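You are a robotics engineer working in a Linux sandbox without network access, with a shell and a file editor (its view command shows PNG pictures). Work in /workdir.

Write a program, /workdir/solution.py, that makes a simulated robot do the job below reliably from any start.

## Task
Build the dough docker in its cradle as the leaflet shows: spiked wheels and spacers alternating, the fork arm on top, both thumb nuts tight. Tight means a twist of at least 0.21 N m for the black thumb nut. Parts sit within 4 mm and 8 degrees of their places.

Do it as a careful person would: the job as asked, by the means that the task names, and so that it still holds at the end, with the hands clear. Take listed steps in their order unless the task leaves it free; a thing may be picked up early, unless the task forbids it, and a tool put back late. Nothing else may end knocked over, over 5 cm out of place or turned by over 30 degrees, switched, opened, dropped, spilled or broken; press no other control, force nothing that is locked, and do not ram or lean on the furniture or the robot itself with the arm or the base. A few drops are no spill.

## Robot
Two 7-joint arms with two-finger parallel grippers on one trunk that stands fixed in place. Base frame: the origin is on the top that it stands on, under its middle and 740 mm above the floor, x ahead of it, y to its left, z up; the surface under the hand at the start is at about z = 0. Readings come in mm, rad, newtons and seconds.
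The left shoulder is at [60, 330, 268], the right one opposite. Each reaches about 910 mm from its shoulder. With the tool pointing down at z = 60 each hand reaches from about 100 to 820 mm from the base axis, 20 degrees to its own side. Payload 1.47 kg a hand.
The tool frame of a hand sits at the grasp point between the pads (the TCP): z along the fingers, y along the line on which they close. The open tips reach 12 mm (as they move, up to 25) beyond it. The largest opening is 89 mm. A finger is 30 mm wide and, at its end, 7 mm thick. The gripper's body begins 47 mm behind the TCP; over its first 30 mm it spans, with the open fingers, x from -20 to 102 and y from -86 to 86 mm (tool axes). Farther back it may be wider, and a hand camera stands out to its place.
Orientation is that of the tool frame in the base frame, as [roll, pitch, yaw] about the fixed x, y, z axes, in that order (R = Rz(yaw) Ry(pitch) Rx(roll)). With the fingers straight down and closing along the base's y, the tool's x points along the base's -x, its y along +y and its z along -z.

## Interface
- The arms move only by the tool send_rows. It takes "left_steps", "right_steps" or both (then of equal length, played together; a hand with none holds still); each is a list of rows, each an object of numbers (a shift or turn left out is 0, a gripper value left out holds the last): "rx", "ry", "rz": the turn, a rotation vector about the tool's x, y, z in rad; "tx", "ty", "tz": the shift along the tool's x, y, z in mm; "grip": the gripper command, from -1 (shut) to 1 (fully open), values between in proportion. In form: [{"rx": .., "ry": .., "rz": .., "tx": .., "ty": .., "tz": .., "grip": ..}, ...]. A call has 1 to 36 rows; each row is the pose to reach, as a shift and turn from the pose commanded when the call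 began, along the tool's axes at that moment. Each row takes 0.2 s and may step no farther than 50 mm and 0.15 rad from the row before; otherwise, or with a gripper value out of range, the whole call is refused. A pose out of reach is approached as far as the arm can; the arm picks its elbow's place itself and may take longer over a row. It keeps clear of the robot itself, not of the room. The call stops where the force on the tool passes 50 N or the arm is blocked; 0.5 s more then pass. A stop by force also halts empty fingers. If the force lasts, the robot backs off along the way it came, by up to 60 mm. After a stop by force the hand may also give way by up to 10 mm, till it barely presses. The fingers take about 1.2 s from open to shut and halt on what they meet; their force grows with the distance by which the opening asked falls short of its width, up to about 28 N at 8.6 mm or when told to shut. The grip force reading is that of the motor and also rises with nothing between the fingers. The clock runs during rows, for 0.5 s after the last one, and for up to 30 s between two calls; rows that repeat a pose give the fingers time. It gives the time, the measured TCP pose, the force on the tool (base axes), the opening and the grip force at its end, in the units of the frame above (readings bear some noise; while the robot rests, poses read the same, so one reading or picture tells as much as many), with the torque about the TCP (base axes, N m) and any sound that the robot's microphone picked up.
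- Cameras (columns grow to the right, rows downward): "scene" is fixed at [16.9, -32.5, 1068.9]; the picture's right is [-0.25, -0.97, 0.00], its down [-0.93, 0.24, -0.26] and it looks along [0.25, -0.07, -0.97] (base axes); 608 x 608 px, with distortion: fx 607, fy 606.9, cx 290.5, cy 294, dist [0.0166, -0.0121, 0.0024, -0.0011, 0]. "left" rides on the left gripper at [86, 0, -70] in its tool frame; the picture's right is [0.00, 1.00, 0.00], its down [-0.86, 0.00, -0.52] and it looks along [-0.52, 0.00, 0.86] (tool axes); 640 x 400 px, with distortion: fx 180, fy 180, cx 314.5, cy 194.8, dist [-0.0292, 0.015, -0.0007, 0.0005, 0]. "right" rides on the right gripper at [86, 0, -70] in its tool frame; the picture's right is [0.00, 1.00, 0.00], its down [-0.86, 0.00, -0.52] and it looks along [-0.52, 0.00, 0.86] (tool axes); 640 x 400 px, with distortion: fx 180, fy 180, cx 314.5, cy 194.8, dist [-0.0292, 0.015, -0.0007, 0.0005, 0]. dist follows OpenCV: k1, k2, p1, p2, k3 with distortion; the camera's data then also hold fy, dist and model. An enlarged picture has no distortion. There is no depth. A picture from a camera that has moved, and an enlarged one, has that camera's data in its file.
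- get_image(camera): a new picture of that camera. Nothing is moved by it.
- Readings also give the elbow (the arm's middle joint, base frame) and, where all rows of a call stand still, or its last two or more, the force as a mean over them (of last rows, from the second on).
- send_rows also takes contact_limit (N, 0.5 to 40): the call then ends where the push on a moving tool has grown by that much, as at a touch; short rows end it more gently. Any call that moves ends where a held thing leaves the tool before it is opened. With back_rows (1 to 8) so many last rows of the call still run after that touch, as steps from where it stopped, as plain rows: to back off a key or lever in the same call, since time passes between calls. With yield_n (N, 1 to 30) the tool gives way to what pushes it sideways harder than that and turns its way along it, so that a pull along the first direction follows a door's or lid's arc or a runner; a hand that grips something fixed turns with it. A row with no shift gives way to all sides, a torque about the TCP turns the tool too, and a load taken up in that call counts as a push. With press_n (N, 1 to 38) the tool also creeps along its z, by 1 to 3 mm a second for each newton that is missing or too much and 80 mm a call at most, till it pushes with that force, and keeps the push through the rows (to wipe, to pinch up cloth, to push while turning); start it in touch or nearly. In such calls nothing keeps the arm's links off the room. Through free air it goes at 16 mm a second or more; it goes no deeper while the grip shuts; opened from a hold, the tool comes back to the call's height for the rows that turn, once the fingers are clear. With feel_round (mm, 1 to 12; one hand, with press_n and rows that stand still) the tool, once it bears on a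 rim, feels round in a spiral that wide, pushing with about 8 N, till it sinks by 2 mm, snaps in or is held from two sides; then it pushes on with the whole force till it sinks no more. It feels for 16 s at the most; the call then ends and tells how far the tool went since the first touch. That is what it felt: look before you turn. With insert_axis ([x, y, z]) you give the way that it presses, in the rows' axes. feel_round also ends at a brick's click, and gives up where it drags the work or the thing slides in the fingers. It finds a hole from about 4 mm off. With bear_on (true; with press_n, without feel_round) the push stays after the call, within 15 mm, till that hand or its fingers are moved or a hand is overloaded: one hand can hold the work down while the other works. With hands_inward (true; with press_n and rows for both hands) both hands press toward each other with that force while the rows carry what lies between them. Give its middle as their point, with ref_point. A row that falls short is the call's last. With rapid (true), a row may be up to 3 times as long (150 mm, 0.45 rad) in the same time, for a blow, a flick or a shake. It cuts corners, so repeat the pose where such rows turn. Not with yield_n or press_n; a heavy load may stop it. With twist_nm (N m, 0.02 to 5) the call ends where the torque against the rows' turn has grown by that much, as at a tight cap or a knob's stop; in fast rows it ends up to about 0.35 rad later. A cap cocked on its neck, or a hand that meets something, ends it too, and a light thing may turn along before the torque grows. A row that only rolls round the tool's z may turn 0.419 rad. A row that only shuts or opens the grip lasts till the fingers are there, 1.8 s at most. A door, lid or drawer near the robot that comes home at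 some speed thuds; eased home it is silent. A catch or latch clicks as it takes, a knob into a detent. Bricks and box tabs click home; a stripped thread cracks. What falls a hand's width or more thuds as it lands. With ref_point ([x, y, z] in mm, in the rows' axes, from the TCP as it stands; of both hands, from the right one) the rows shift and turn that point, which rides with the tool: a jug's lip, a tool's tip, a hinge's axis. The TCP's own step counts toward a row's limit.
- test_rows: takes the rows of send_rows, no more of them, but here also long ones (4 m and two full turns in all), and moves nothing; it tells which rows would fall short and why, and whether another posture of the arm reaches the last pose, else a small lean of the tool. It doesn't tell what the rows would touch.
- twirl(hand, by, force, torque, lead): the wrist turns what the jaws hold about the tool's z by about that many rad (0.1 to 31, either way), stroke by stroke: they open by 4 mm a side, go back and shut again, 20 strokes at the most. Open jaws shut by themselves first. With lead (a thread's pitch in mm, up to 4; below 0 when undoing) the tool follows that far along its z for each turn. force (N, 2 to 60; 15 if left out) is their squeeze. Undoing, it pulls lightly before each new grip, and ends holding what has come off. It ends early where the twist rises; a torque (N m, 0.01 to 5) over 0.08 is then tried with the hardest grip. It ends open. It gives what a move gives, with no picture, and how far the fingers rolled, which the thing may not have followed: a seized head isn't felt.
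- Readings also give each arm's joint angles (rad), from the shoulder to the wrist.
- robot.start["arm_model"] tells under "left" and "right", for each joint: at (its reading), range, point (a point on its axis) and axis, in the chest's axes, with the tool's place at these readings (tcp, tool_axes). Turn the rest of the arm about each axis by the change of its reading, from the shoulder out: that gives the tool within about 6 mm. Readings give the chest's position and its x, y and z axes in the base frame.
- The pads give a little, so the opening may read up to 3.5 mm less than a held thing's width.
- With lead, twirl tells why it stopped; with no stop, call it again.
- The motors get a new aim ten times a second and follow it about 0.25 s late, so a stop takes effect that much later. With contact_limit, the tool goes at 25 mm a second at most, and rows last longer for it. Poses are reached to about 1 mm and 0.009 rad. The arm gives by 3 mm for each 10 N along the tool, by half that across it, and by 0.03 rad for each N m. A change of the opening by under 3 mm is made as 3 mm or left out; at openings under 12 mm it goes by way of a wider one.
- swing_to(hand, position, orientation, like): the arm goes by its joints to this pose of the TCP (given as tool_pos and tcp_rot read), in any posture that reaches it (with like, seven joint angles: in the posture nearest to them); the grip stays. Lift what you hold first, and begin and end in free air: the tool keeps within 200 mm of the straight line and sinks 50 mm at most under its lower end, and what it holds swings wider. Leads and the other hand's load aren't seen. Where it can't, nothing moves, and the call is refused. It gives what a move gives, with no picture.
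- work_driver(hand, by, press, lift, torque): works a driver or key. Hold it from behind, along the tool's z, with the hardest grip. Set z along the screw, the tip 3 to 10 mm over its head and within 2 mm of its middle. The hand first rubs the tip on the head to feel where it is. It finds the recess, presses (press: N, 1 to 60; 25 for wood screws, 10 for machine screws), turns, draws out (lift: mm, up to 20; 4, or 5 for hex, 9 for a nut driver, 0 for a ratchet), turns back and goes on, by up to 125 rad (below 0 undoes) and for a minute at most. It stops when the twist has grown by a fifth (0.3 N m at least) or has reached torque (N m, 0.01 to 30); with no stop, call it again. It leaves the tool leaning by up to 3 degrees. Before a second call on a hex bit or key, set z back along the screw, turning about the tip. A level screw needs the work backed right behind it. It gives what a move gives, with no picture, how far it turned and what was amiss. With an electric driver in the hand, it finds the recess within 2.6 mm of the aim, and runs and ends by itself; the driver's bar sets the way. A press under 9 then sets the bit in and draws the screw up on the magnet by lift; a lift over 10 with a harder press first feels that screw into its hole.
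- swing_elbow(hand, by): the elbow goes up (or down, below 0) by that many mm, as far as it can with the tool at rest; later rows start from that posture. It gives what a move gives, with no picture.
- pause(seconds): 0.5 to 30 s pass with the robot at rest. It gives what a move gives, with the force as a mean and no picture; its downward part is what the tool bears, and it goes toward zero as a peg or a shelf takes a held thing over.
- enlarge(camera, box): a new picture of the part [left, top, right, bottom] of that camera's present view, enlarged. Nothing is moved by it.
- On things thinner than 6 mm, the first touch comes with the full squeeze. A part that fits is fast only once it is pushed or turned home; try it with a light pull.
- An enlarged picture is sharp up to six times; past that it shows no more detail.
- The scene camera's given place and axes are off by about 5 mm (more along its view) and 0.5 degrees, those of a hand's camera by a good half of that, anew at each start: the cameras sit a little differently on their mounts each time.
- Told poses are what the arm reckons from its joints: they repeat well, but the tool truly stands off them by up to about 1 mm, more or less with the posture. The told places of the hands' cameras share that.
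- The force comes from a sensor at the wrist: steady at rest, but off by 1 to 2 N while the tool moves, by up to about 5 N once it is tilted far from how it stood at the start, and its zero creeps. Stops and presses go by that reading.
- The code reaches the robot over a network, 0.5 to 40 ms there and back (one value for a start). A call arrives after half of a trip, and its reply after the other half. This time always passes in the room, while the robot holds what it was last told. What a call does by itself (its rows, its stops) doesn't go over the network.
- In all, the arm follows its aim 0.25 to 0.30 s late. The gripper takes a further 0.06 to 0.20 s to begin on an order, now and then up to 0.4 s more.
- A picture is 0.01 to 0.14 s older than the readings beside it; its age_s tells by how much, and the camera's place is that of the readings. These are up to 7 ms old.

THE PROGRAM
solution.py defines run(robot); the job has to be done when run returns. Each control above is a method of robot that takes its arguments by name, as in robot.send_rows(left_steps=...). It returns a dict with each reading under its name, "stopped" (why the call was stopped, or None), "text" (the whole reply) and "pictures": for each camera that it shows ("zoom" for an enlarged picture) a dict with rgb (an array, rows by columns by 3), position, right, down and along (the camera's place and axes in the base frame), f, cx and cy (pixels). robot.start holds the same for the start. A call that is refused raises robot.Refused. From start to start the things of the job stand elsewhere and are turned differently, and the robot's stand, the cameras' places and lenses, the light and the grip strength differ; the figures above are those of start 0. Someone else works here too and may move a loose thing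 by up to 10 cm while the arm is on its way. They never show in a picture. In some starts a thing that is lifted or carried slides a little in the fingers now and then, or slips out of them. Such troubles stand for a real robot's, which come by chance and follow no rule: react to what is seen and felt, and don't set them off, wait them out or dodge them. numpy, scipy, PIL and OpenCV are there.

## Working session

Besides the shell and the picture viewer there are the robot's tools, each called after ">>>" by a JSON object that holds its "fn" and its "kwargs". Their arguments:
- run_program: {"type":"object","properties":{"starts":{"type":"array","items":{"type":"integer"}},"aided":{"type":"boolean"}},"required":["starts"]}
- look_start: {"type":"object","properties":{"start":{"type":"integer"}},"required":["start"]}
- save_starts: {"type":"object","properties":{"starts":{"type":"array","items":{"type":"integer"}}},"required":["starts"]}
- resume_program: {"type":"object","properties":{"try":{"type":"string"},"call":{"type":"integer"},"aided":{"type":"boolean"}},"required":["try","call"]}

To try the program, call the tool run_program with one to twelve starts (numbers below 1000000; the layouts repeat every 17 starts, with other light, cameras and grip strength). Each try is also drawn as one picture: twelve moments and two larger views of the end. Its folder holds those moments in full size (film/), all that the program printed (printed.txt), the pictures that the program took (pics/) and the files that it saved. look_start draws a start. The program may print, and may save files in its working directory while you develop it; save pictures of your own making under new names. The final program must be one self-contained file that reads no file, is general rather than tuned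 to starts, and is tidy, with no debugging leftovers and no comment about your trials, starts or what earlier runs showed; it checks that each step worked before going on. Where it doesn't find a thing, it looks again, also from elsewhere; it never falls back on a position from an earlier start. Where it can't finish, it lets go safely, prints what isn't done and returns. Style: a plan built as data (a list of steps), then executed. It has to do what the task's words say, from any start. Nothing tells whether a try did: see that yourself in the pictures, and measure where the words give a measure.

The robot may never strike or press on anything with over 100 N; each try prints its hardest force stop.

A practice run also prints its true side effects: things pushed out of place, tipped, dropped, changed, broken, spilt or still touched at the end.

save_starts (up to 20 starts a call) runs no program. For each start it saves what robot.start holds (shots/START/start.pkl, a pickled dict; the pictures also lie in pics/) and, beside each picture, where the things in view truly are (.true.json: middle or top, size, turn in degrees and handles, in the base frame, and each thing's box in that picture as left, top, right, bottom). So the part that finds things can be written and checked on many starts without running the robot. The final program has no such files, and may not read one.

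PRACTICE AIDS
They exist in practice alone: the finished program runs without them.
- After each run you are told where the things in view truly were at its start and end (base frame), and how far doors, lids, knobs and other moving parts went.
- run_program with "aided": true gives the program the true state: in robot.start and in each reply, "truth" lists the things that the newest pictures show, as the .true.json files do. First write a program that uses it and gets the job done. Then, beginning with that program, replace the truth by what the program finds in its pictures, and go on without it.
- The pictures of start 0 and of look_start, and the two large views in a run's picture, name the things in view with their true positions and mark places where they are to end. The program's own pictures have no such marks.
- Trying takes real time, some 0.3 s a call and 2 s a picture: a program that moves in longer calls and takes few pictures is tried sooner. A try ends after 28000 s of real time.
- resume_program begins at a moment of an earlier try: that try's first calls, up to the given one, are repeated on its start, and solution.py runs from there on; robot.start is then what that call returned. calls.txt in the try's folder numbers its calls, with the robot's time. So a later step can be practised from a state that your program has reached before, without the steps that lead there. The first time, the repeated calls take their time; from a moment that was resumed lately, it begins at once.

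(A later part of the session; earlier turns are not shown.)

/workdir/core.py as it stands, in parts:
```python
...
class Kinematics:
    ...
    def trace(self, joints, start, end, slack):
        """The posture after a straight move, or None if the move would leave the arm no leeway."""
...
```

>>> {"fn": "run_program", "kwargs": {"starts": [17,18,23,24,26,27,29,33]}}

```text
start 17: the program ran to its end; ended at 1016 s after 524 calls; force stops 0; side effects: none; picture: runs/022_start17/film.png
truly, at the start (base frame, mm): docker cradle middle [329.0, -205.0, 56.0], turned 37.0 degrees; docker frame middle [420.0, -465.0, 95.0], turned -90.0 degrees; spiked wheel middle [405.0, 20.0, 31.0], turned -90.0 degrees; spacer middle [300.0, -370.0, 19.0], turned -90.0 degrees; spiked wheel middle [405.0, 108.0, 31.0], turned -90.0 degrees; spacer middle [272.0, -408.0, 19.0], turned 89.0 degrees; spiked wheel middle [405.0, 196.0, 31.0], turned -90.0 degrees; spacer middle [287.0, -549.0, 19.0], turned 31.0 degrees; spiked wheel middle [315.0, 20.0, 31.0], turned -90.0 degrees; spacer middle [213.0, -510.0, 19.0], turned -136.0 degrees; spiked wheel middle [315.0, 108.0, 31.0], turned -90.0 degrees; spacer middle [138.0, -402.0, 12.0], turned 156.0 degrees; spiked wheel middle [315.0, 196.0, 31.0], turned -90.0 degrees; spiked wheel middle [225.0, 20.0, 31.0], turned -90.0 degrees; fork arm middle [361.0, -460.0, 29.0], turned -90.0 degrees; black thumb nut middle [171.0, 242.0, 23.0], turned 172.0 degrees
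truly, at the end (base frame, mm): docker cradle middle [329.0, -205.0, 56.0], turned 37.0 degrees; docker frame middle [346.0, -193.0, 100.0], turned 37.0 degrees; spiked wheel middle [278.0, -245.0, 58.0], turned -144.0 degrees; spiked wheel middle [278.0, -245.0, 114.0], turned -143.0 degrees; spiked wheel middle [405.0, 196.0, 31.0], turned -90.0 degrees; spiked wheel middle [277.0, -244.0, 39.0], turned -140.0 degrees; spiked wheel middle [278.0, -244.0, 95.0], turned -144.0 degrees; spacer middle [138.0, -402.0, 12.0], turned 157.0 degrees; spiked wheel middle [315.0, 196.0, 31.0], turned -90.0 degrees; spacer middle [251.0, -103.0, 19.0], turned -26.0 degrees; spiked wheel middle [278.0, -244.0, 77.0], turned -173.0 degrees; fork arm middle [361.0, -460.0, 29.0], turned -90.0 degrees; black thumb nut middle [171.0, 242.0, 23.0], turned 172.0 degrees; black thumb nut middle [215.0, 107.0, 23.0], turned -66.0 degrees; checked napkin middle [298.0, 502.0, 21.0], its own corners [[406.0, 560.0, 1.0], [346.0, 423.0, 1.0], [324.0, 463.0, 29.0], [163.0, 610.0, 1.0]], 27% lying open; frame rack middle [393.0, -452.0, 46.0], turned -90.0 degrees
Trouble with the spacer 1 on the axle: the spacer does not go onto its place.
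Trouble with the spacer 5 on the axle: the right hand fell short of its aim.
Trouble with the spacer 5 on the axle: the right arm refused: it found no way there; nothing moved.
Trouble with the spacer 5 on the axle: the right arm refused: it found no way there; nothing moved.
Trouble with the spacer 5 on the axle: the right arm refused: it found no way there; nothing moved.
Trouble with the spacer 5 on the axle: the right hand fell short of its aim.
Trouble with the spacer 5 on the axle: the right hand fell short of its aim.
Trouble with the spacer 5 on the axle: the right arm refused: it found no way there; nothing moved.
Trouble with the spacer 5 on the axle: the spacer does not go onto its place.
Not done: spacer 5 on the axle; spiked wheel 6 on the axle; spacer 6 on the axle; spiked wheel 7 on the axle; fork arm on the studs; thumb nut tight on the axle; thumb nut tight on the post.

start 18: the program ran to its end; ended at 1248 s after 577 calls; force stops 0; side effects: none; picture: runs/022_start18/film.png
truly, at the start (base frame, mm): docker cradle middle [482.0, -241.0, 54.0], turned 176.0 degrees; docker frame middle [470.0, -465.0, 95.0], turned -90.0 degrees; spiked wheel middle [455.0, 20.0, 31.0], turned -90.0 degrees; spacer middle [324.0, -375.0, 19.0], turned -18.0 degrees; spiked wheel middle [455.0, 108.0, 31.0], turned -90.0 degrees; spacer middle [350.0, -432.0, 19.0], turned -90.0 degrees; spiked wheel middle [455.0, 196.0, 31.0], turned -90.0 degrees; spacer middle [380.0, -589.0, 19.0], turned 57.0 degrees; spiked wheel middle [365.0, 20.0, 31.0], turned -90.0 degrees; spacer middle [258.0, -556.0, 19.0], turned -68.0 degrees; spiked wheel middle [365.0, 108.0, 31.0], turned -90.0 degrees; spacer middle [180.0, -331.0, 5.0], turned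 135.0 degrees; spiked wheel middle [365.0, 196.0, 31.0], turned -90.0 degrees; spacer middle [201.0, -474.0, 19.0], turned -96.0 degrees; spiked wheel middle [275.0, 20.0, 31.0], turned -90.0 degrees; fork arm middle [411.0, -460.0, 29.0], turned -90.0 degrees
truly, at the end (base frame, mm): docker cradle middle [482.0, -241.0, 54.0], turned 176.0 degrees; docker frame middle [463.0, -240.0, 99.0], turned 176.0 degrees; spiked wheel middle [547.0, -245.0, 37.0], turned -5.0 degrees; spiked wheel middle [455.0, 108.0, 31.0], turned -90.0 degrees; spiked wheel middle [455.0, 196.0, 31.0], turned -90.0 degrees; spacer middle [548.0, -245.0, 84.0], turned -125.0 degrees; spiked wheel middle [547.0, -245.0, 55.0], turned -5.0 degrees; spacer middle [548.0, -245.0, 93.0], turned 106.0 degrees; spiked wheel middle [365.0, 108.0, 31.0], turned -90.0 degrees; spacer middle [548.0, -245.0, 102.0], turned -92.0 degrees; spiked wheel middle [365.0, 196.0, 31.0], turned -90.0 degrees; spacer middle [548.0, -245.0, 111.0], turned 65.0 degrees; spiked wheel middle [547.0, -245.0, 74.0], turned -5.0 degrees; fork arm middle [411.0, -460.0, 29.0], turned -90.0 degrees; black thumb nut middle [227.0, 86.0, 23.0], turned -174.0 degrees; black thumb nut middle [185.0, 218.0, 14.0], turned 28.0 degrees
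Trouble with the spacer 3 on the axle: the spacer is not on its seat.
Trouble with the spacer 3 on the axle: the spacer is not on its seat.
Trouble with the spacer 3 on the axle: the spacer is not on its seat.
Trouble with the spacer 3 on the axle: the spacer is no longer where it was.
Trouble with the spacer 3 on the axle: the fingers shut to 0 mm, which is not the spacer.
Trouble with the spacer 3 on the axle: the spacer is no longer where it was.
Trouble with the spacer 3 on the axle: the spacer is not on its seat.
Trouble with the spacer 3 on the axle: neither hand can get hold of the spacer.
Not done: spacer 3 on the axle; spiked wheel 4 on the axle; spacer 4 on the axle; spiked wheel 5 on the axle; spacer 5 on the axle; spiked wheel 6 on the axle; spacer 6 on the axle; spiked wheel 7 on the axle; fork arm on the studs; thumb nut tight on the axle; thumb nut tight on the post.

start 23: the program ran to its end; ended at 1442 s after 602 calls; force stops 0; side effects: none; picture: runs/022_start23/film.png
truly, at the start (base frame, mm): docker cradle middle [352.0, -287.0, 56.0], turned 77.0 degrees; docker frame middle [420.0, -565.0, 95.0], turned -90.0 degrees; spiked wheel middle [405.0, -80.0, 31.0], turned -90.0 degrees; spacer middle [464.0, -414.0, 19.0], turned -42.0 degrees; spiked wheel middle [405.0, 8.0, 31.0], turned -90.0 degrees; spacer middle [291.0, -642.0, 19.0], turned 127.0 degrees; spiked wheel middle [405.0, 96.0, 31.0], turned -90.0 degrees; spacer middle [279.0, -536.0, 19.0], turned -77.0 degrees; spiked wheel middle [315.0, -80.0, 31.0], turned -90.0 degrees; spacer middle [164.0, -495.0, 19.0], turned -153.0 degrees; spiked wheel middle [315.0, 8.0, 31.0], turned -90.0 degrees; spacer middle [192.0, -424.0, 19.0], turned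 158.0 degrees; spiked wheel middle [315.0, 96.0, 31.0], turned -90.0 degrees; spacer middle [257.0, -490.0, 19.0], turned 118.0 degrees; spiked wheel middle [225.0, -80.0, 31.0], turned -90.0 degrees; fork arm middle [361.0, -560.0, 29.0], turned -90.0 degrees
truly, at the end (base frame, mm): docker cradle middle [352.0, -286.0, 56.0], turned 77.0 degrees; docker frame middle [356.0, -267.0, 100.0], turned 78.0 degrees; spiked wheel middle [338.0, -350.0, 58.0], turned -102.0 degrees; spacer middle [338.0, -350.0, 48.0], turned 8.0 degrees; spiked wheel middle [338.0, -349.0, 114.0], turned -101.0 degrees; spacer middle [338.0, -350.0, 105.0], turned -137.0 degrees; spiked wheel middle [339.0, -350.0, 152.0], turned -101.0 degrees; spacer middle [338.0, -350.0, 86.0], turned 1.0 degrees; spiked wheel middle [338.0, -350.0, 39.0], turned -103.0 degrees; spacer middle [338.0, -349.0, 142.0], turned -60.0 degrees; spiked wheel middle [339.0, -349.0, 95.0], turned -101.0 degrees; spacer middle [338.0, -350.0, 124.0], turned -123.0 degrees; spiked wheel middle [338.0, -350.0, 133.0], turned -101.0 degrees; spacer middle [338.0, -350.0, 67.0], turned -149.0 degrees; spiked wheel middle [338.0, -350.0, 77.0], turned -89.0 degrees; fork arm middle [345.0, -321.0, 163.0], turned 77.0 degrees
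Trouble with the thumb nut tight on the post: the thumb nut slipped out of the fingers.
Trouble in withdrawing: the right arm has no clear way there.
The dough docker is built.

start 24: the program ran to its end; ended at 1378 s after 577 calls; force stops 0; side effects: none; picture: runs/022_start24/film.png
truly, at the start (base frame, mm): docker cradle middle [419.0, -220.0, 56.0], turned 19.0 degrees; docker frame middle [470.0, -465.0, 95.0], turned -90.0 degrees; spiked wheel middle [455.0, 20.0, 31.0], turned -90.0 degrees; spacer middle [350.0, -370.0, 19.0], turned -90.0 degrees; spiked wheel middle [455.0, 108.0, 31.0], turned -90.0 degrees; spacer middle [350.0, -432.0, 19.0], turned -90.0 degrees; spiked wheel middle [455.0, 196.0, 31.0], turned -90.0 degrees; spacer middle [339.0, -546.0, 19.0], turned 26.0 degrees; spiked wheel middle [365.0, 20.0, 31.0], turned -90.0 degrees; spacer middle [239.0, -537.0, 19.0], turned 44.0 degrees; spiked wheel middle [365.0, 108.0, 31.0], turned -90.0 degrees; spacer middle [290.0, -470.0, 19.0], turned -148.0 degrees; spiked wheel middle [365.0, 196.0, 31.0], turned -90.0 degrees; spacer middle [217.0, -478.0, 19.0], turned -166.0 degrees; spiked wheel middle [275.0, 20.0, 31.0], turned -90.0 degrees; fork arm middle [411.0, -460.0, 29.0], turned -90.0 degrees
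truly, at the end (base frame, mm): docker cradle middle [420.0, -220.0, 56.0], turned 19.0 degrees; docker frame middle [439.0, -213.0, 100.0], turned 20.0 degrees; spiked wheel middle [359.0, -243.0, 39.0], turned -160.0 degrees; spiked wheel middle [359.0, -242.0, 95.0], turned -159.0 degrees; spiked wheel middle [360.0, -243.0, 133.0], turned -158.0 degrees; spiked wheel middle [359.0, -243.0, 58.0], turned -160.0 degrees; spiked wheel middle [359.0, -243.0, 114.0], turned -159.0 degrees; spiked wheel middle [359.0, -243.0, 152.0], turned -159.0 degrees; spacer middle [359.0, -243.0, 142.0], turned -159.0 degrees; spiked wheel middle [360.0, -243.0, 77.0], turned -160.0 degrees; fork arm middle [388.0, -233.0, 163.0], turned 20.0 degrees; black thumb nut middle [415.0, -222.0, 175.0], turned -8.0 degrees; black thumb nut middle [359.0, -242.0, 175.0], turned 138.0 degrees; checked napkin middle [348.0, 502.0, 21.0], its own corners [[456.0, 561.0, 1.0], [396.0, 423.0, 1.0], [374.0, 463.0, 29.0], [213.0, 610.0, 1.0]], 27% lying open; frame rack middle [443.0, -452.0, 46.0], turned -90.0 degrees
The dough docker is built.

start 26: the program ran to its end; ended at 707 s after 374 calls; force stops 0; side effects: docker spacer3 is still touched; picture: runs/022_start26/film.png
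truly, at the start (base frame, mm): docker cradle middle [286.0, -9.0, 56.0], turned 2.0 degrees; docker frame middle [420.0, -365.0, 95.0], turned -90.0 degrees; spiked wheel middle [405.0, 120.0, 31.0], turned -90.0 degrees; spacer middle [423.0, -138.0, 19.0], turned 60.0 degrees; spiked wheel middle [405.0, 208.0, 31.0], turned -90.0 degrees; spacer middle [275.0, -348.0, 19.0], turned 163.0 degrees; spiked wheel middle [405.0, 296.0, 31.0], turned -90.0 degrees; spacer middle [293.0, -402.0, 19.0], turned -4.0 degrees; spiked wheel middle [315.0, 120.0, 31.0], turned -90.0 degrees; spacer middle [156.0, -285.0, 19.0], turned 139.0 degrees; spiked wheel middle [315.0, 208.0, 31.0], turned -90.0 degrees; spacer middle [195.0, -336.0, 19.0], turned -113.0 degrees; spiked wheel middle [315.0, 296.0, 31.0], turned -90.0 degrees; spacer middle [257.0, -473.0, 19.0], turned 4.0 degrees; spiked wheel middle [225.0, 120.0, 31.0], turned -90.0 degrees; fork arm middle [361.0, -360.0, 29.0], turned -90.0 degrees
truly, at the end (base frame, mm): docker cradle middle [286.0, -9.0, 56.0], turned 2.0 degrees; docker frame middle [306.0, -7.0, 100.0], turned 2.0 degrees; spiked wheel middle [221.0, -10.0, 77.0], turned -88.0 degrees; spacer middle [222.0, -11.0, 48.0], turned 78.0 degrees; spiked wheel middle [405.0, 208.0, 31.0], turned -90.0 degrees; spacer middle [275.0, -348.0, 19.0], turned 163.0 degrees; spiked wheel middle [405.0, 296.0, 31.0], turned -90.0 degrees; spacer middle [221.0, -10.0, 67.0], turned 70.0 degrees; spiked wheel middle [222.0, -11.0, 39.0], turned -119.0 degrees; spacer middle [157.0, -286.0, 21.0], turned 137.0 degrees; spiked wheel middle [222.0, -11.0, 96.0], turned -118.0 degrees; spacer middle [195.0, -336.0, 19.0], turned -113.0 degrees; spiked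 wheel middle [315.0, 296.0, 31.0], turned -90.0 degrees; spacer middle [222.0, -10.0, 86.0], turned 80.0 degrees; spiked wheel middle [221.0, -10.0, 58.0], turned -118.0 degrees; fork arm middle [361.0, -360.0, 29.0], turned -90.0 degrees
Trouble with the spacer 4 on the axle: the right hand met something on its way.
Trouble with the spacer 4 on the axle: the right hand fell short of its aim.
Trouble with the spacer 4 on the axle: the right hand fell short of its aim.
Trouble with the spacer 4 on the axle: the right hand fell short of its aim.
Trouble with the spacer 4 on the axle: the right hand fell short of its aim.
Trouble with the spacer 4 on the axle: the right hand fell short of its aim.
Trouble with the spacer 4 on the axle: the right hand fell short of its aim.
Trouble with the spacer 4 on the axle: the right hand fell short of its aim.
Trouble in withdrawing: the right hand fell short of its aim.
Not done: spacer 4 on the axle; spiked wheel 5 on the axle; spacer 5 on the axle; spiked wheel 6 on the axle; spacer 6 on the axle; spiked wheel 7 on the axle; fork arm on the studs; thumb nut tight on the axle; thumb nut tight on the post.

start 27: the program ran to its end; ended at 812 s after 398 calls; force stops 0; side effects: none; picture: runs/022_start27/film.png
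truly, at the start (base frame, mm): docker cradle middle [351.0, -125.0, 56.0], turned 133.0 degrees; docker frame middle [470.0, -415.0, 95.0], turned -90.0 degrees; spiked wheel middle [455.0, 70.0, 31.0], turned -90.0 degrees; spacer middle [350.0, -320.0, 19.0], turned -90.0 degrees; spiked wheel middle [455.0, 158.0, 31.0], turned -90.0 degrees; spacer middle [355.0, -411.0, 19.0], turned 151.0 degrees; spiked wheel middle [455.0, 246.0, 31.0], turned -90.0 degrees; spacer middle [353.0, -495.0, 19.0], turned -111.0 degrees; spiked wheel middle [365.0, 70.0, 31.0], turned -90.0 degrees; spacer middle [257.0, -384.0, 19.0], turned -113.0 degrees; spiked wheel middle [365.0, 158.0, 31.0], turned -90.0 degrees; spacer middle [182.0, -339.0, 12.0], turned -97.0 degrees; spiked wheel middle [365.0, 246.0, 31.0], turned -90.0 degrees; spacer middle [274.0, -477.0, 19.0], turned -24.0 degrees; spiked wheel middle [275.0, 70.0, 31.0], turned -90.0 degrees; fork arm middle [411.0, -410.0, 29.0], turned -90.0 degrees
truly, at the end (base frame, mm): docker cradle middle [351.0, -125.0, 56.0], turned 133.0 degrees; docker frame middle [338.0, -110.0, 100.0], turned 133.0 degrees; spiked wheel middle [395.0, -173.0, 77.0], turned -46.0 degrees; spacer middle [395.0, -172.0, 48.0], turned -2.0 degrees; spiked wheel middle [396.0, -173.0, 114.0], turned -48.0 degrees; spacer middle [395.0, -173.0, 67.0], turned -107.0 degrees; spiked wheel middle [455.0, 246.0, 31.0], turned -90.0 degrees; spiked wheel middle [396.0, -173.0, 39.0], turned -50.0 degrees; spiked wheel middle [396.0, -172.0, 95.0], turned -48.0 degrees; spacer middle [182.0, -339.0, 12.0], turned -97.0 degrees; spiked wheel middle [397.0, -173.0, 133.0], turned -77.0 degrees; spiked wheel middle [395.0, -173.0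, 58.0], turned -77.0 degrees; fork arm middle [411.0, -410.0, 29.0], turned -90.0 degrees; black thumb nut middle [246.0, 131.0, 23.0], turned -109.0 degrees; black thumb nut middle [268.0, 271.0, 23.0], turned 71.0 degrees; checked napkin middle [348.0, 552.0, 21.0], its own corners [[456.0, 611.0, 1.0], [396.0, 473.0, 1.0], [374.0, 513.0, 29.0], [213.0, 660.0, 1.0]], 27% lying open
Trouble with the spacer 6 on the axle: neither hand can get hold of the spacer.
Trouble with the spacer 6 on the axle: neither hand can get hold of the spacer.
Trouble with the spacer 6 on the axle: neither hand can get hold of the spacer.
Trouble with the spacer 6 on the axle: neither hand can get hold of the spacer.
Trouble with the spacer 6 on the axle: neither hand can get hold of the spacer.
Trouble with the spacer 6 on the axle: neither hand can get hold of the spacer.
Trouble with the spacer 6 on the axle: neither hand can get hold of the spacer.
Trouble with the spacer 6 on the axle: neither hand can get hold of the spacer.
Not done: spacer 6 on the axle; spiked wheel 7 on the axle; fork arm on the studs; thumb nut tight on the axle; thumb nut tight on the post.

start 29: the program ran to its end; ended at 1370 s after 611 calls; force stops 0; side effects: none; picture: runs/022_start29/film.png
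truly, at the start (base frame, mm): docker cradle middle [324.0, -185.0, 56.0], turned 177.0 degrees; docker frame middle [420.0, -465.0, 95.0], turned -90.0 degrees; spiked wheel middle [405.0, 20.0, 31.0], turned -90.0 degrees; spacer middle [388.0, -314.0, 19.0], turned -99.0 degrees; spiked wheel middle [405.0, 108.0, 31.0], turned -90.0 degrees; spacer middle [289.0, -426.0, 19.0], turned 47.0 degrees; spiked wheel middle [405.0, 196.0, 31.0], turned -90.0 degrees; spacer middle [309.0, -541.0, 19.0], turned 11.0 degrees; spiked wheel middle [315.0, 20.0, 31.0], turned -90.0 degrees; spacer middle [193.0, -481.0, 19.0], turned -128.0 degrees; spiked wheel middle [315.0, 108.0, 31.0], turned -90.0 degrees; spacer middle [173.0, -379.0, 19.0], turned 54.0 degrees; spiked wheel middle [315.0, 196.0, 31.0], turned -90.0 degrees; spacer middle [214.0, -427.0, 19.0], turned -108.0 degrees; spiked wheel middle [225.0, 20.0, 31.0], turned -90.0 degrees; fork arm middle [361.0, -460.0, 29.0], turned -90.0 degrees
truly, at the end (base frame, mm): docker cradle middle [324.0, -185.0, 56.0], turned 177.0 degrees; docker frame middle [304.0, -185.0, 100.0], turned 178.0 degrees; spiked wheel middle [389.0, -189.0, 77.0], turned 0.0 degrees; spacer middle [389.0, -188.0, 48.0], turned 26.0 degrees; spiked wheel middle [389.0, -189.0, 114.0], turned -4.0 degrees; spiked wheel middle [389.0, -188.0, 152.0], turned -2.0 degrees; spiked wheel middle [388.0, -188.0, 39.0], turned -5.0 degrees; spiked wheel middle [389.0, -188.0, 95.0], turned -15.0 degrees; spiked wheel middle [389.0, -188.0, 133.0], turned -32.0 degrees; spiked wheel middle [389.0, -188.0, 58.0], turned -43.0 degrees; fork arm middle [360.0, -188.0, 164.0], turned 177.0 degrees; black thumb nut middle [389.0, -188.0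, 175.0], turned 180.0 degrees; black thumb nut middle [162.0, 224.0, 23.0], turned -130.0 degrees; checked napkin middle [298.0, 502.0, 21.0], its own corners [[406.0, 560.0, 1.0], [346.0, 423.0, 1.0], [324.0, 463.0, 29.0], [163.0, 610.0, 1.0]], 27% lying open; frame rack middle [393.0, -452.0, 46.0], turned -90.0 degrees
Trouble with the thumb nut tight on the axle: the right hand fell short of its aim.
Trouble with the thumb nut tight on the axle: the right hand fell short of its aim.
Trouble with the thumb nut tight on the post: the right arm refused: it found no way there; nothing moved.
Trouble with the thumb nut tight on the post: the right arm refused: it found no way there; nothing moved.
Trouble with the thumb nut tight on the post: the right arm refused: it found no way there; nothing moved.
Trouble with the thumb nut tight on the post: the right arm refused: it found no way there; nothing moved.
Trouble with the thumb nut tight on the post: the right arm refused: it found no way there; nothing moved.
Trouble with the thumb nut tight on the post: the right arm refused: it found no way there; nothing moved.
Trouble with the thumb nut tight on the post: the right arm refused: it found no way there; nothing moved.
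Trouble with the thumb nut tight on the post: the right arm refused: it found no way there; nothing moved.
Not done: thumb nut tight on the post.

start 33: the program ran to its end; ended at 1227 s after 595 calls; force stops 0; side effects: docker nut0 is still touched; picture: runs/022_start33/film.png
truly, at the start (base frame, mm): docker cradle middle [385.0, -260.0, 56.0], turned -4.0 degrees; docker frame middle [470.0, -565.0, 95.0], turned -90.0 degrees; spiked wheel middle [455.0, -80.0, 31.0], turned -90.0 degrees; spacer middle [431.0, -374.0, 19.0], turned 87.0 degrees; spiked wheel middle [455.0, 8.0, 31.0], turned -90.0 degrees; spacer middle [331.0, -528.0, 19.0], turned -180.0 degrees; spiked wheel middle [455.0, 96.0, 31.0], turned -90.0 degrees; spacer middle [349.0, -619.0, 19.0], turned -139.0 degrees; spiked wheel middle [365.0, -80.0, 31.0], turned -90.0 degrees; spacer middle [247.0, -598.0, 19.0], turned 21.0 degrees; spiked wheel middle [365.0, 8.0, 31.0], turned -90.0 degrees; spacer middle [230.0, -452.0, 19.0], turned -125.0 degrees; spiked wheel middle [365.0, 96.0, 31.0], turned -90.0 degrees; spacer middle [288.0, -413.0, 19.0], turned 137.0 degrees; spiked wheel middle [275.0, -80.0, 31.0], turned -90.0 degrees; fork arm middle [411.0, -560.0, 29.0], turned -90.0 degrees
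truly, at the end (base frame, mm): docker cradle middle [385.0, -260.0, 56.0], turned -4.0 degrees; docker frame middle [406.0, -261.0, 100.0], turned -4.0 degrees; spiked wheel middle [321.0, -255.0, 58.0], turned -96.0 degrees; spacer middle [321.0, -255.0, 48.0], turned 125.0 degrees; spiked wheel middle [321.0, -255.0, 114.0], turned -94.0 degrees; spacer middle [320.0, -255.0, 86.0], turned -109.0 degrees; spiked wheel middle [321.0, -255.0, 152.0], turned -94.0 degrees; spacer middle [321.0, -255.0, 105.0], turned -55.0 degrees; spiked wheel middle [321.0, -255.0, 39.0], turned -94.0 degrees; spacer middle [321.0, -255.0, 124.0], turned 122.0 degrees; spiked wheel middle [321.0, -255.0, 95.0], turned -95.0 degrees; spacer middle [321.0, -255.0, 142.0], turned -55.0 degrees; spiked wheel middle [321.0, -255.0, 133.0], turned -94.0 degrees; spacer middle [321.0, -255.0, 67.0], turned -167.0 degrees; spiked wheel middle [321.0, -255.0, 77.0], turned -94.0 degrees; fork arm middle [351.0, -258.0, 164.0], turned -4.0 degrees
Trouble with the thumb nut tight on the post: the right arm refused: it found no way there; nothing moved.
Trouble with the thumb nut tight on the post: the right arm refused: it found no way there; nothing moved.
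Trouble with the thumb nut tight on the post: the right arm refused: it found no way there; nothing moved.
Trouble with the thumb nut tight on the post: the right arm refused: it found no way there; nothing moved.
Trouble with the thumb nut tight on the post: the right arm refused: it found no way there; nothing moved.
Trouble with the thumb nut tight on the post: the right arm refused: it found no way there; nothing moved.
Trouble with the thumb nut tight on the post: the right arm refused: it found no way there; nothing moved.
Trouble with the thumb nut tight on the post: the right arm refused: it found no way there; nothing moved.
Trouble in withdrawing: the right arm refused: it found no way there; nothing moved.
Not done: thumb nut tight on the post.
```

```bash
cd /workdir; for s in 17 18 23 24 26 27 29 33; do tail -1 runs/022_start$s/trace.txt; done; cat > tr.sh <<'E'
#!/bin/bash
# tr.sh RUN START PATTERN before after [max]
grep -n -m${6:-1} -B${4:-12} -A${5:-3} -- "$3" runs/$(printf %03d $1)_start$2/trace.txt | cut -d- -f2- | sed -e "s/{'contact_limit': \([0-9]\).0}/c\1/" -e 's/stopped in row.*changed by as much.*/TOUCH/' -e 's/send_ //' -e 's/ M \[[^]]*\]//' -e 's/^[0-9]*://' | cut -c1-${W:-190}
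E
chmod +x tr.sh; ./tr.sh 22 17 '>> Trouble with the spacer 1' 72 1 | grep -v '^#'; W=330 ./tr.sh 22 17 'fell short' 8 14
```

```text
TIME 805 {'get_image': 3, 'swing_to': 124, 'enlarge': 87, 'send_rows': 321} cpu 135 MB 330 Sat Dec 26 02:45:31 2026
TIME 1241 {'get_image': 3, 'swing_to': 258, 'enlarge': 136, 'send_rows': 194} cpu 480 MB 351 Sat Dec 26 02:45:30 2026
TIME 1663 {'get_image': 3, 'swing_to': 149, 'enlarge': 110, 'send_rows': 363, 'twirl': 736} cpu 156 MB 411 Sat Dec 26 02:45:30 2026
TIME 1637 {'get_image': 3, 'swing_to': 118, 'enlarge': 103, 'send_rows': 379, 'twirl': 779} cpu 119 MB 348 Sat Dec 26 02:45:46 2026
TIME 622 {'get_image': 3, 'swing_to': 115, 'enlarge': 82, 'send_rows': 155} cpu 117 MB 397 Sat Dec 26 02:45:44 2026
TIME 676 {'get_image': 2, 'swing_to': 114, 'enlarge': 81, 'send_rows': 223} cpu 122 MB 349 Sat Dec 26 02:45:46 2026
TIME 1287 {'get_image': 2, 'swing_to': 176, 'enlarge': 113, 'send_rows': 367, 'twirl': 290} cpu 177 MB 410 Sat Dec 26 02:45:45 2026
TIME 1136 {'get_image': 3, 'swing_to': 115, 'enlarge': 99, 'send_rows': 389, 'twirl': 264} cpu 121 MB 360 Sat Dec 26 02:45:31 2026
follow spacer 0.9 [ 299.99 -370.36   18.72] by [0.05 0.12 0.12] [ 0.15 -0.05  0.  ]
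follow frame 0.77 [ 345.53 -193.94   22.97] by [-0.13 -0.17 -0.1 ] [ 0.05 -0.01  0.03]
follow frame 0.78 [ 345.74 -193.79   22.75] by [ 0.22  0.15 -0.21] [-0.06  0.02 -0.16]
held 0.67 [-4.36 -0.34 29.99] by [-4.26 -0.38  7.71] [-0.58 11.3   0.07]
height 125.93 of 60.6 0.0 (0, 0) at [ 0.16 -0.1 ]
height 125.93 of 60.6 0.0 (0, 0) at [ 0.13 -0.29]
height 125.73 of 60.6 0.0 (0.7, 0) at [ 1.   -0.42]
height 109.33 of 60.6 0.0 (-0.7, 0) at [-1.31  0.38]
follow frame 0.76 [ 345.75 -193.82   22.73] by [ 0.01 -0.03 -0.02] [-0.06  0.05 -0.03]
held 0.65 [-7.76 -0.53 34.3 ] by [-3.4  -0.19  4.31] [ 0.47  0.92 -0.24]
height 121.98 of 57.2 0.0 (0, 0) at [0.3  0.09]
height 121.77 of 57.2 0.0 (0, 0.7) at [0.6  0.76]
height 121.75 of 57.2 0.0 (0, -0.7) at [ 0.3 -0.3]
height 121.67 of 57.2 0.0 (1.4, 0) at [1.18 0.13]
height 122.08 of 57.2 0.0 (-1.4, 0) at [-1.49 -0.03]
follow frame 0.77 [ 345.75 -193.7    22.62] by [-0.    0.13 -0.11] [0.04 0.   0.02]
held 0.68 [-5.26 -0.35 30.97] by [ 2.5   0.18 -3.33] [-1.43 -1.74  0.24]
height 124.88 of 59.6 0.0 (0, 0) at [-0.31  0.01]
height 125.06 of 59.6 0.0 (0.8, 0.8) at [1.06 0.79]
height 124.69 of 59.6 0.0 (-0.8, -0.8) at [-1.28 -0.58]
height 125.08 of 59.6 0.0 (0.8, -0.8) at [ 1.07 -0.13]
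height 125.08 of 59.6 0.0 (-0.8, 0.8) at [-0.34  1.1 ]
height 124.97 of 59.6 0.0 (2.2, 0) at [1.93 0.14]
height 108.38 of 59.6 0.0 (-2.2, 0) at [-2.62  0.49]
>> Trouble with the spacer 1 on the axle: the spacer does not go onto its place.
#429 813s swing r  [144.0, -506.6, 263.6] F [0.3, 0.4, -0.6] w 66.9 0.0
#430 815s r  [144.0, -506.6, 263.6] F [0.5, 0.4, -0.6] w 36.9 0.0
#431 enlarge right 
follow spacer 0.87 [ 137.9  -401.89   12.6 ] by [0.07 0.08 0.17] [ 0.43  0.42 -0.  ]
#432 824s r c7 [128.7, -417.7, 79.3] F [0.3, 0.2, -0.3] w 36.9 0.1
#433 enlarge right 
follow spacer 0.8 [ 138.1  -402.17   13.36] by [ 0.2  -0.28  0.76] [0.34 0.27 0.  ]
#434 825s r c7 [128.8, -417.8, 79.5] F [0.3, 0.1, -0.3] w 36.9 0.0 right hand out of reach, approached as far as the arm can: row 1 (row 1: the arm would meet the robot's body; short by 10.0 mm and 0.0 rad)
>> Trouble with the spacer 5 on the axle: the right hand fell short of its aim.
#435 827s r c7 [128.8, -417.9, 104.7] F [0.2, 0.6, -0.9] w 36.9 0.0
#436 829s r  [142.2, -495.3, 263.6] F [0.0, 0.5, -0.7] w 36.9 0.0
PICK right spacer [ 138.1  -402.17   13.36] heading 171 tilt 28 [12.5  -0.   17.88]
REFUSED swing_to it found no way there; nothing moved
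>> Trouble with the spacer 5 on the axle: the right arm refused: it found no way there; nothing moved.
PICK right spacer [ 138.1  -402.17   13.36] heading -20 tilt 36 [-12.5   -0.    23.38]
REFUSED swing_to it found no way there; nothing moved
>> Trouble with the spacer 5 on the axle: the right arm refused: it found no way there; nothing moved.
PICK right spacer [ 138.1  -402.17   13.36] heading 160 tilt 36 [12.5  -0.   23.38]
REFUSED swing_to it found no way there; nothing moved
>> Trouble with the spacer 5 on the axle: the right arm refused: it found no way there; nothing moved.
PICK right spacer [ 138.1  -402.17   13.36] heading -9 tilt 42 [-12.5   -0.    17.38]
#437 853s swing r  [138.9, -407.1, 261.5] F [0.3, 0.4, -0.6] w 36.9 0.2
#438 enlarge right 
```

```bash
cd /workdir && ls && wc -l src/*.py
```

```text
build.py
core.py
d2.py
dev.py
dims.py
e1.py
e2.py
e3.py
e4.py
e5.py
ed.py
lib0.py
m0.py
m1.py
m2.py
mendL2.pkl
mendR2.pkl
mont.py
o1.txt
o2.txt
p20.py
pics
runs
sheet.py
shots
solution.py
spy.py
src
src_v1
src_v2
start0
t1.py
t10.py
t11.py
t12.py
t13.py
t14.py
t15.py
t16.py
t2.py
t3.py
t4.py
t5.py
t6.py
t7.py
t8.py
t9.py
tr.sh
v
  111 src/a_base.py
  100 src/b_shapes.py
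  146 src/c_parts.py
  140 src/d_view.py
  187 src/e_fit.py
  238 src/f_arm.py
  200 src/g_pilot.py
  159 src/h_scout.py
  367 src/i_fitter.py
   29 src/j_plan.py
 1677 total
```

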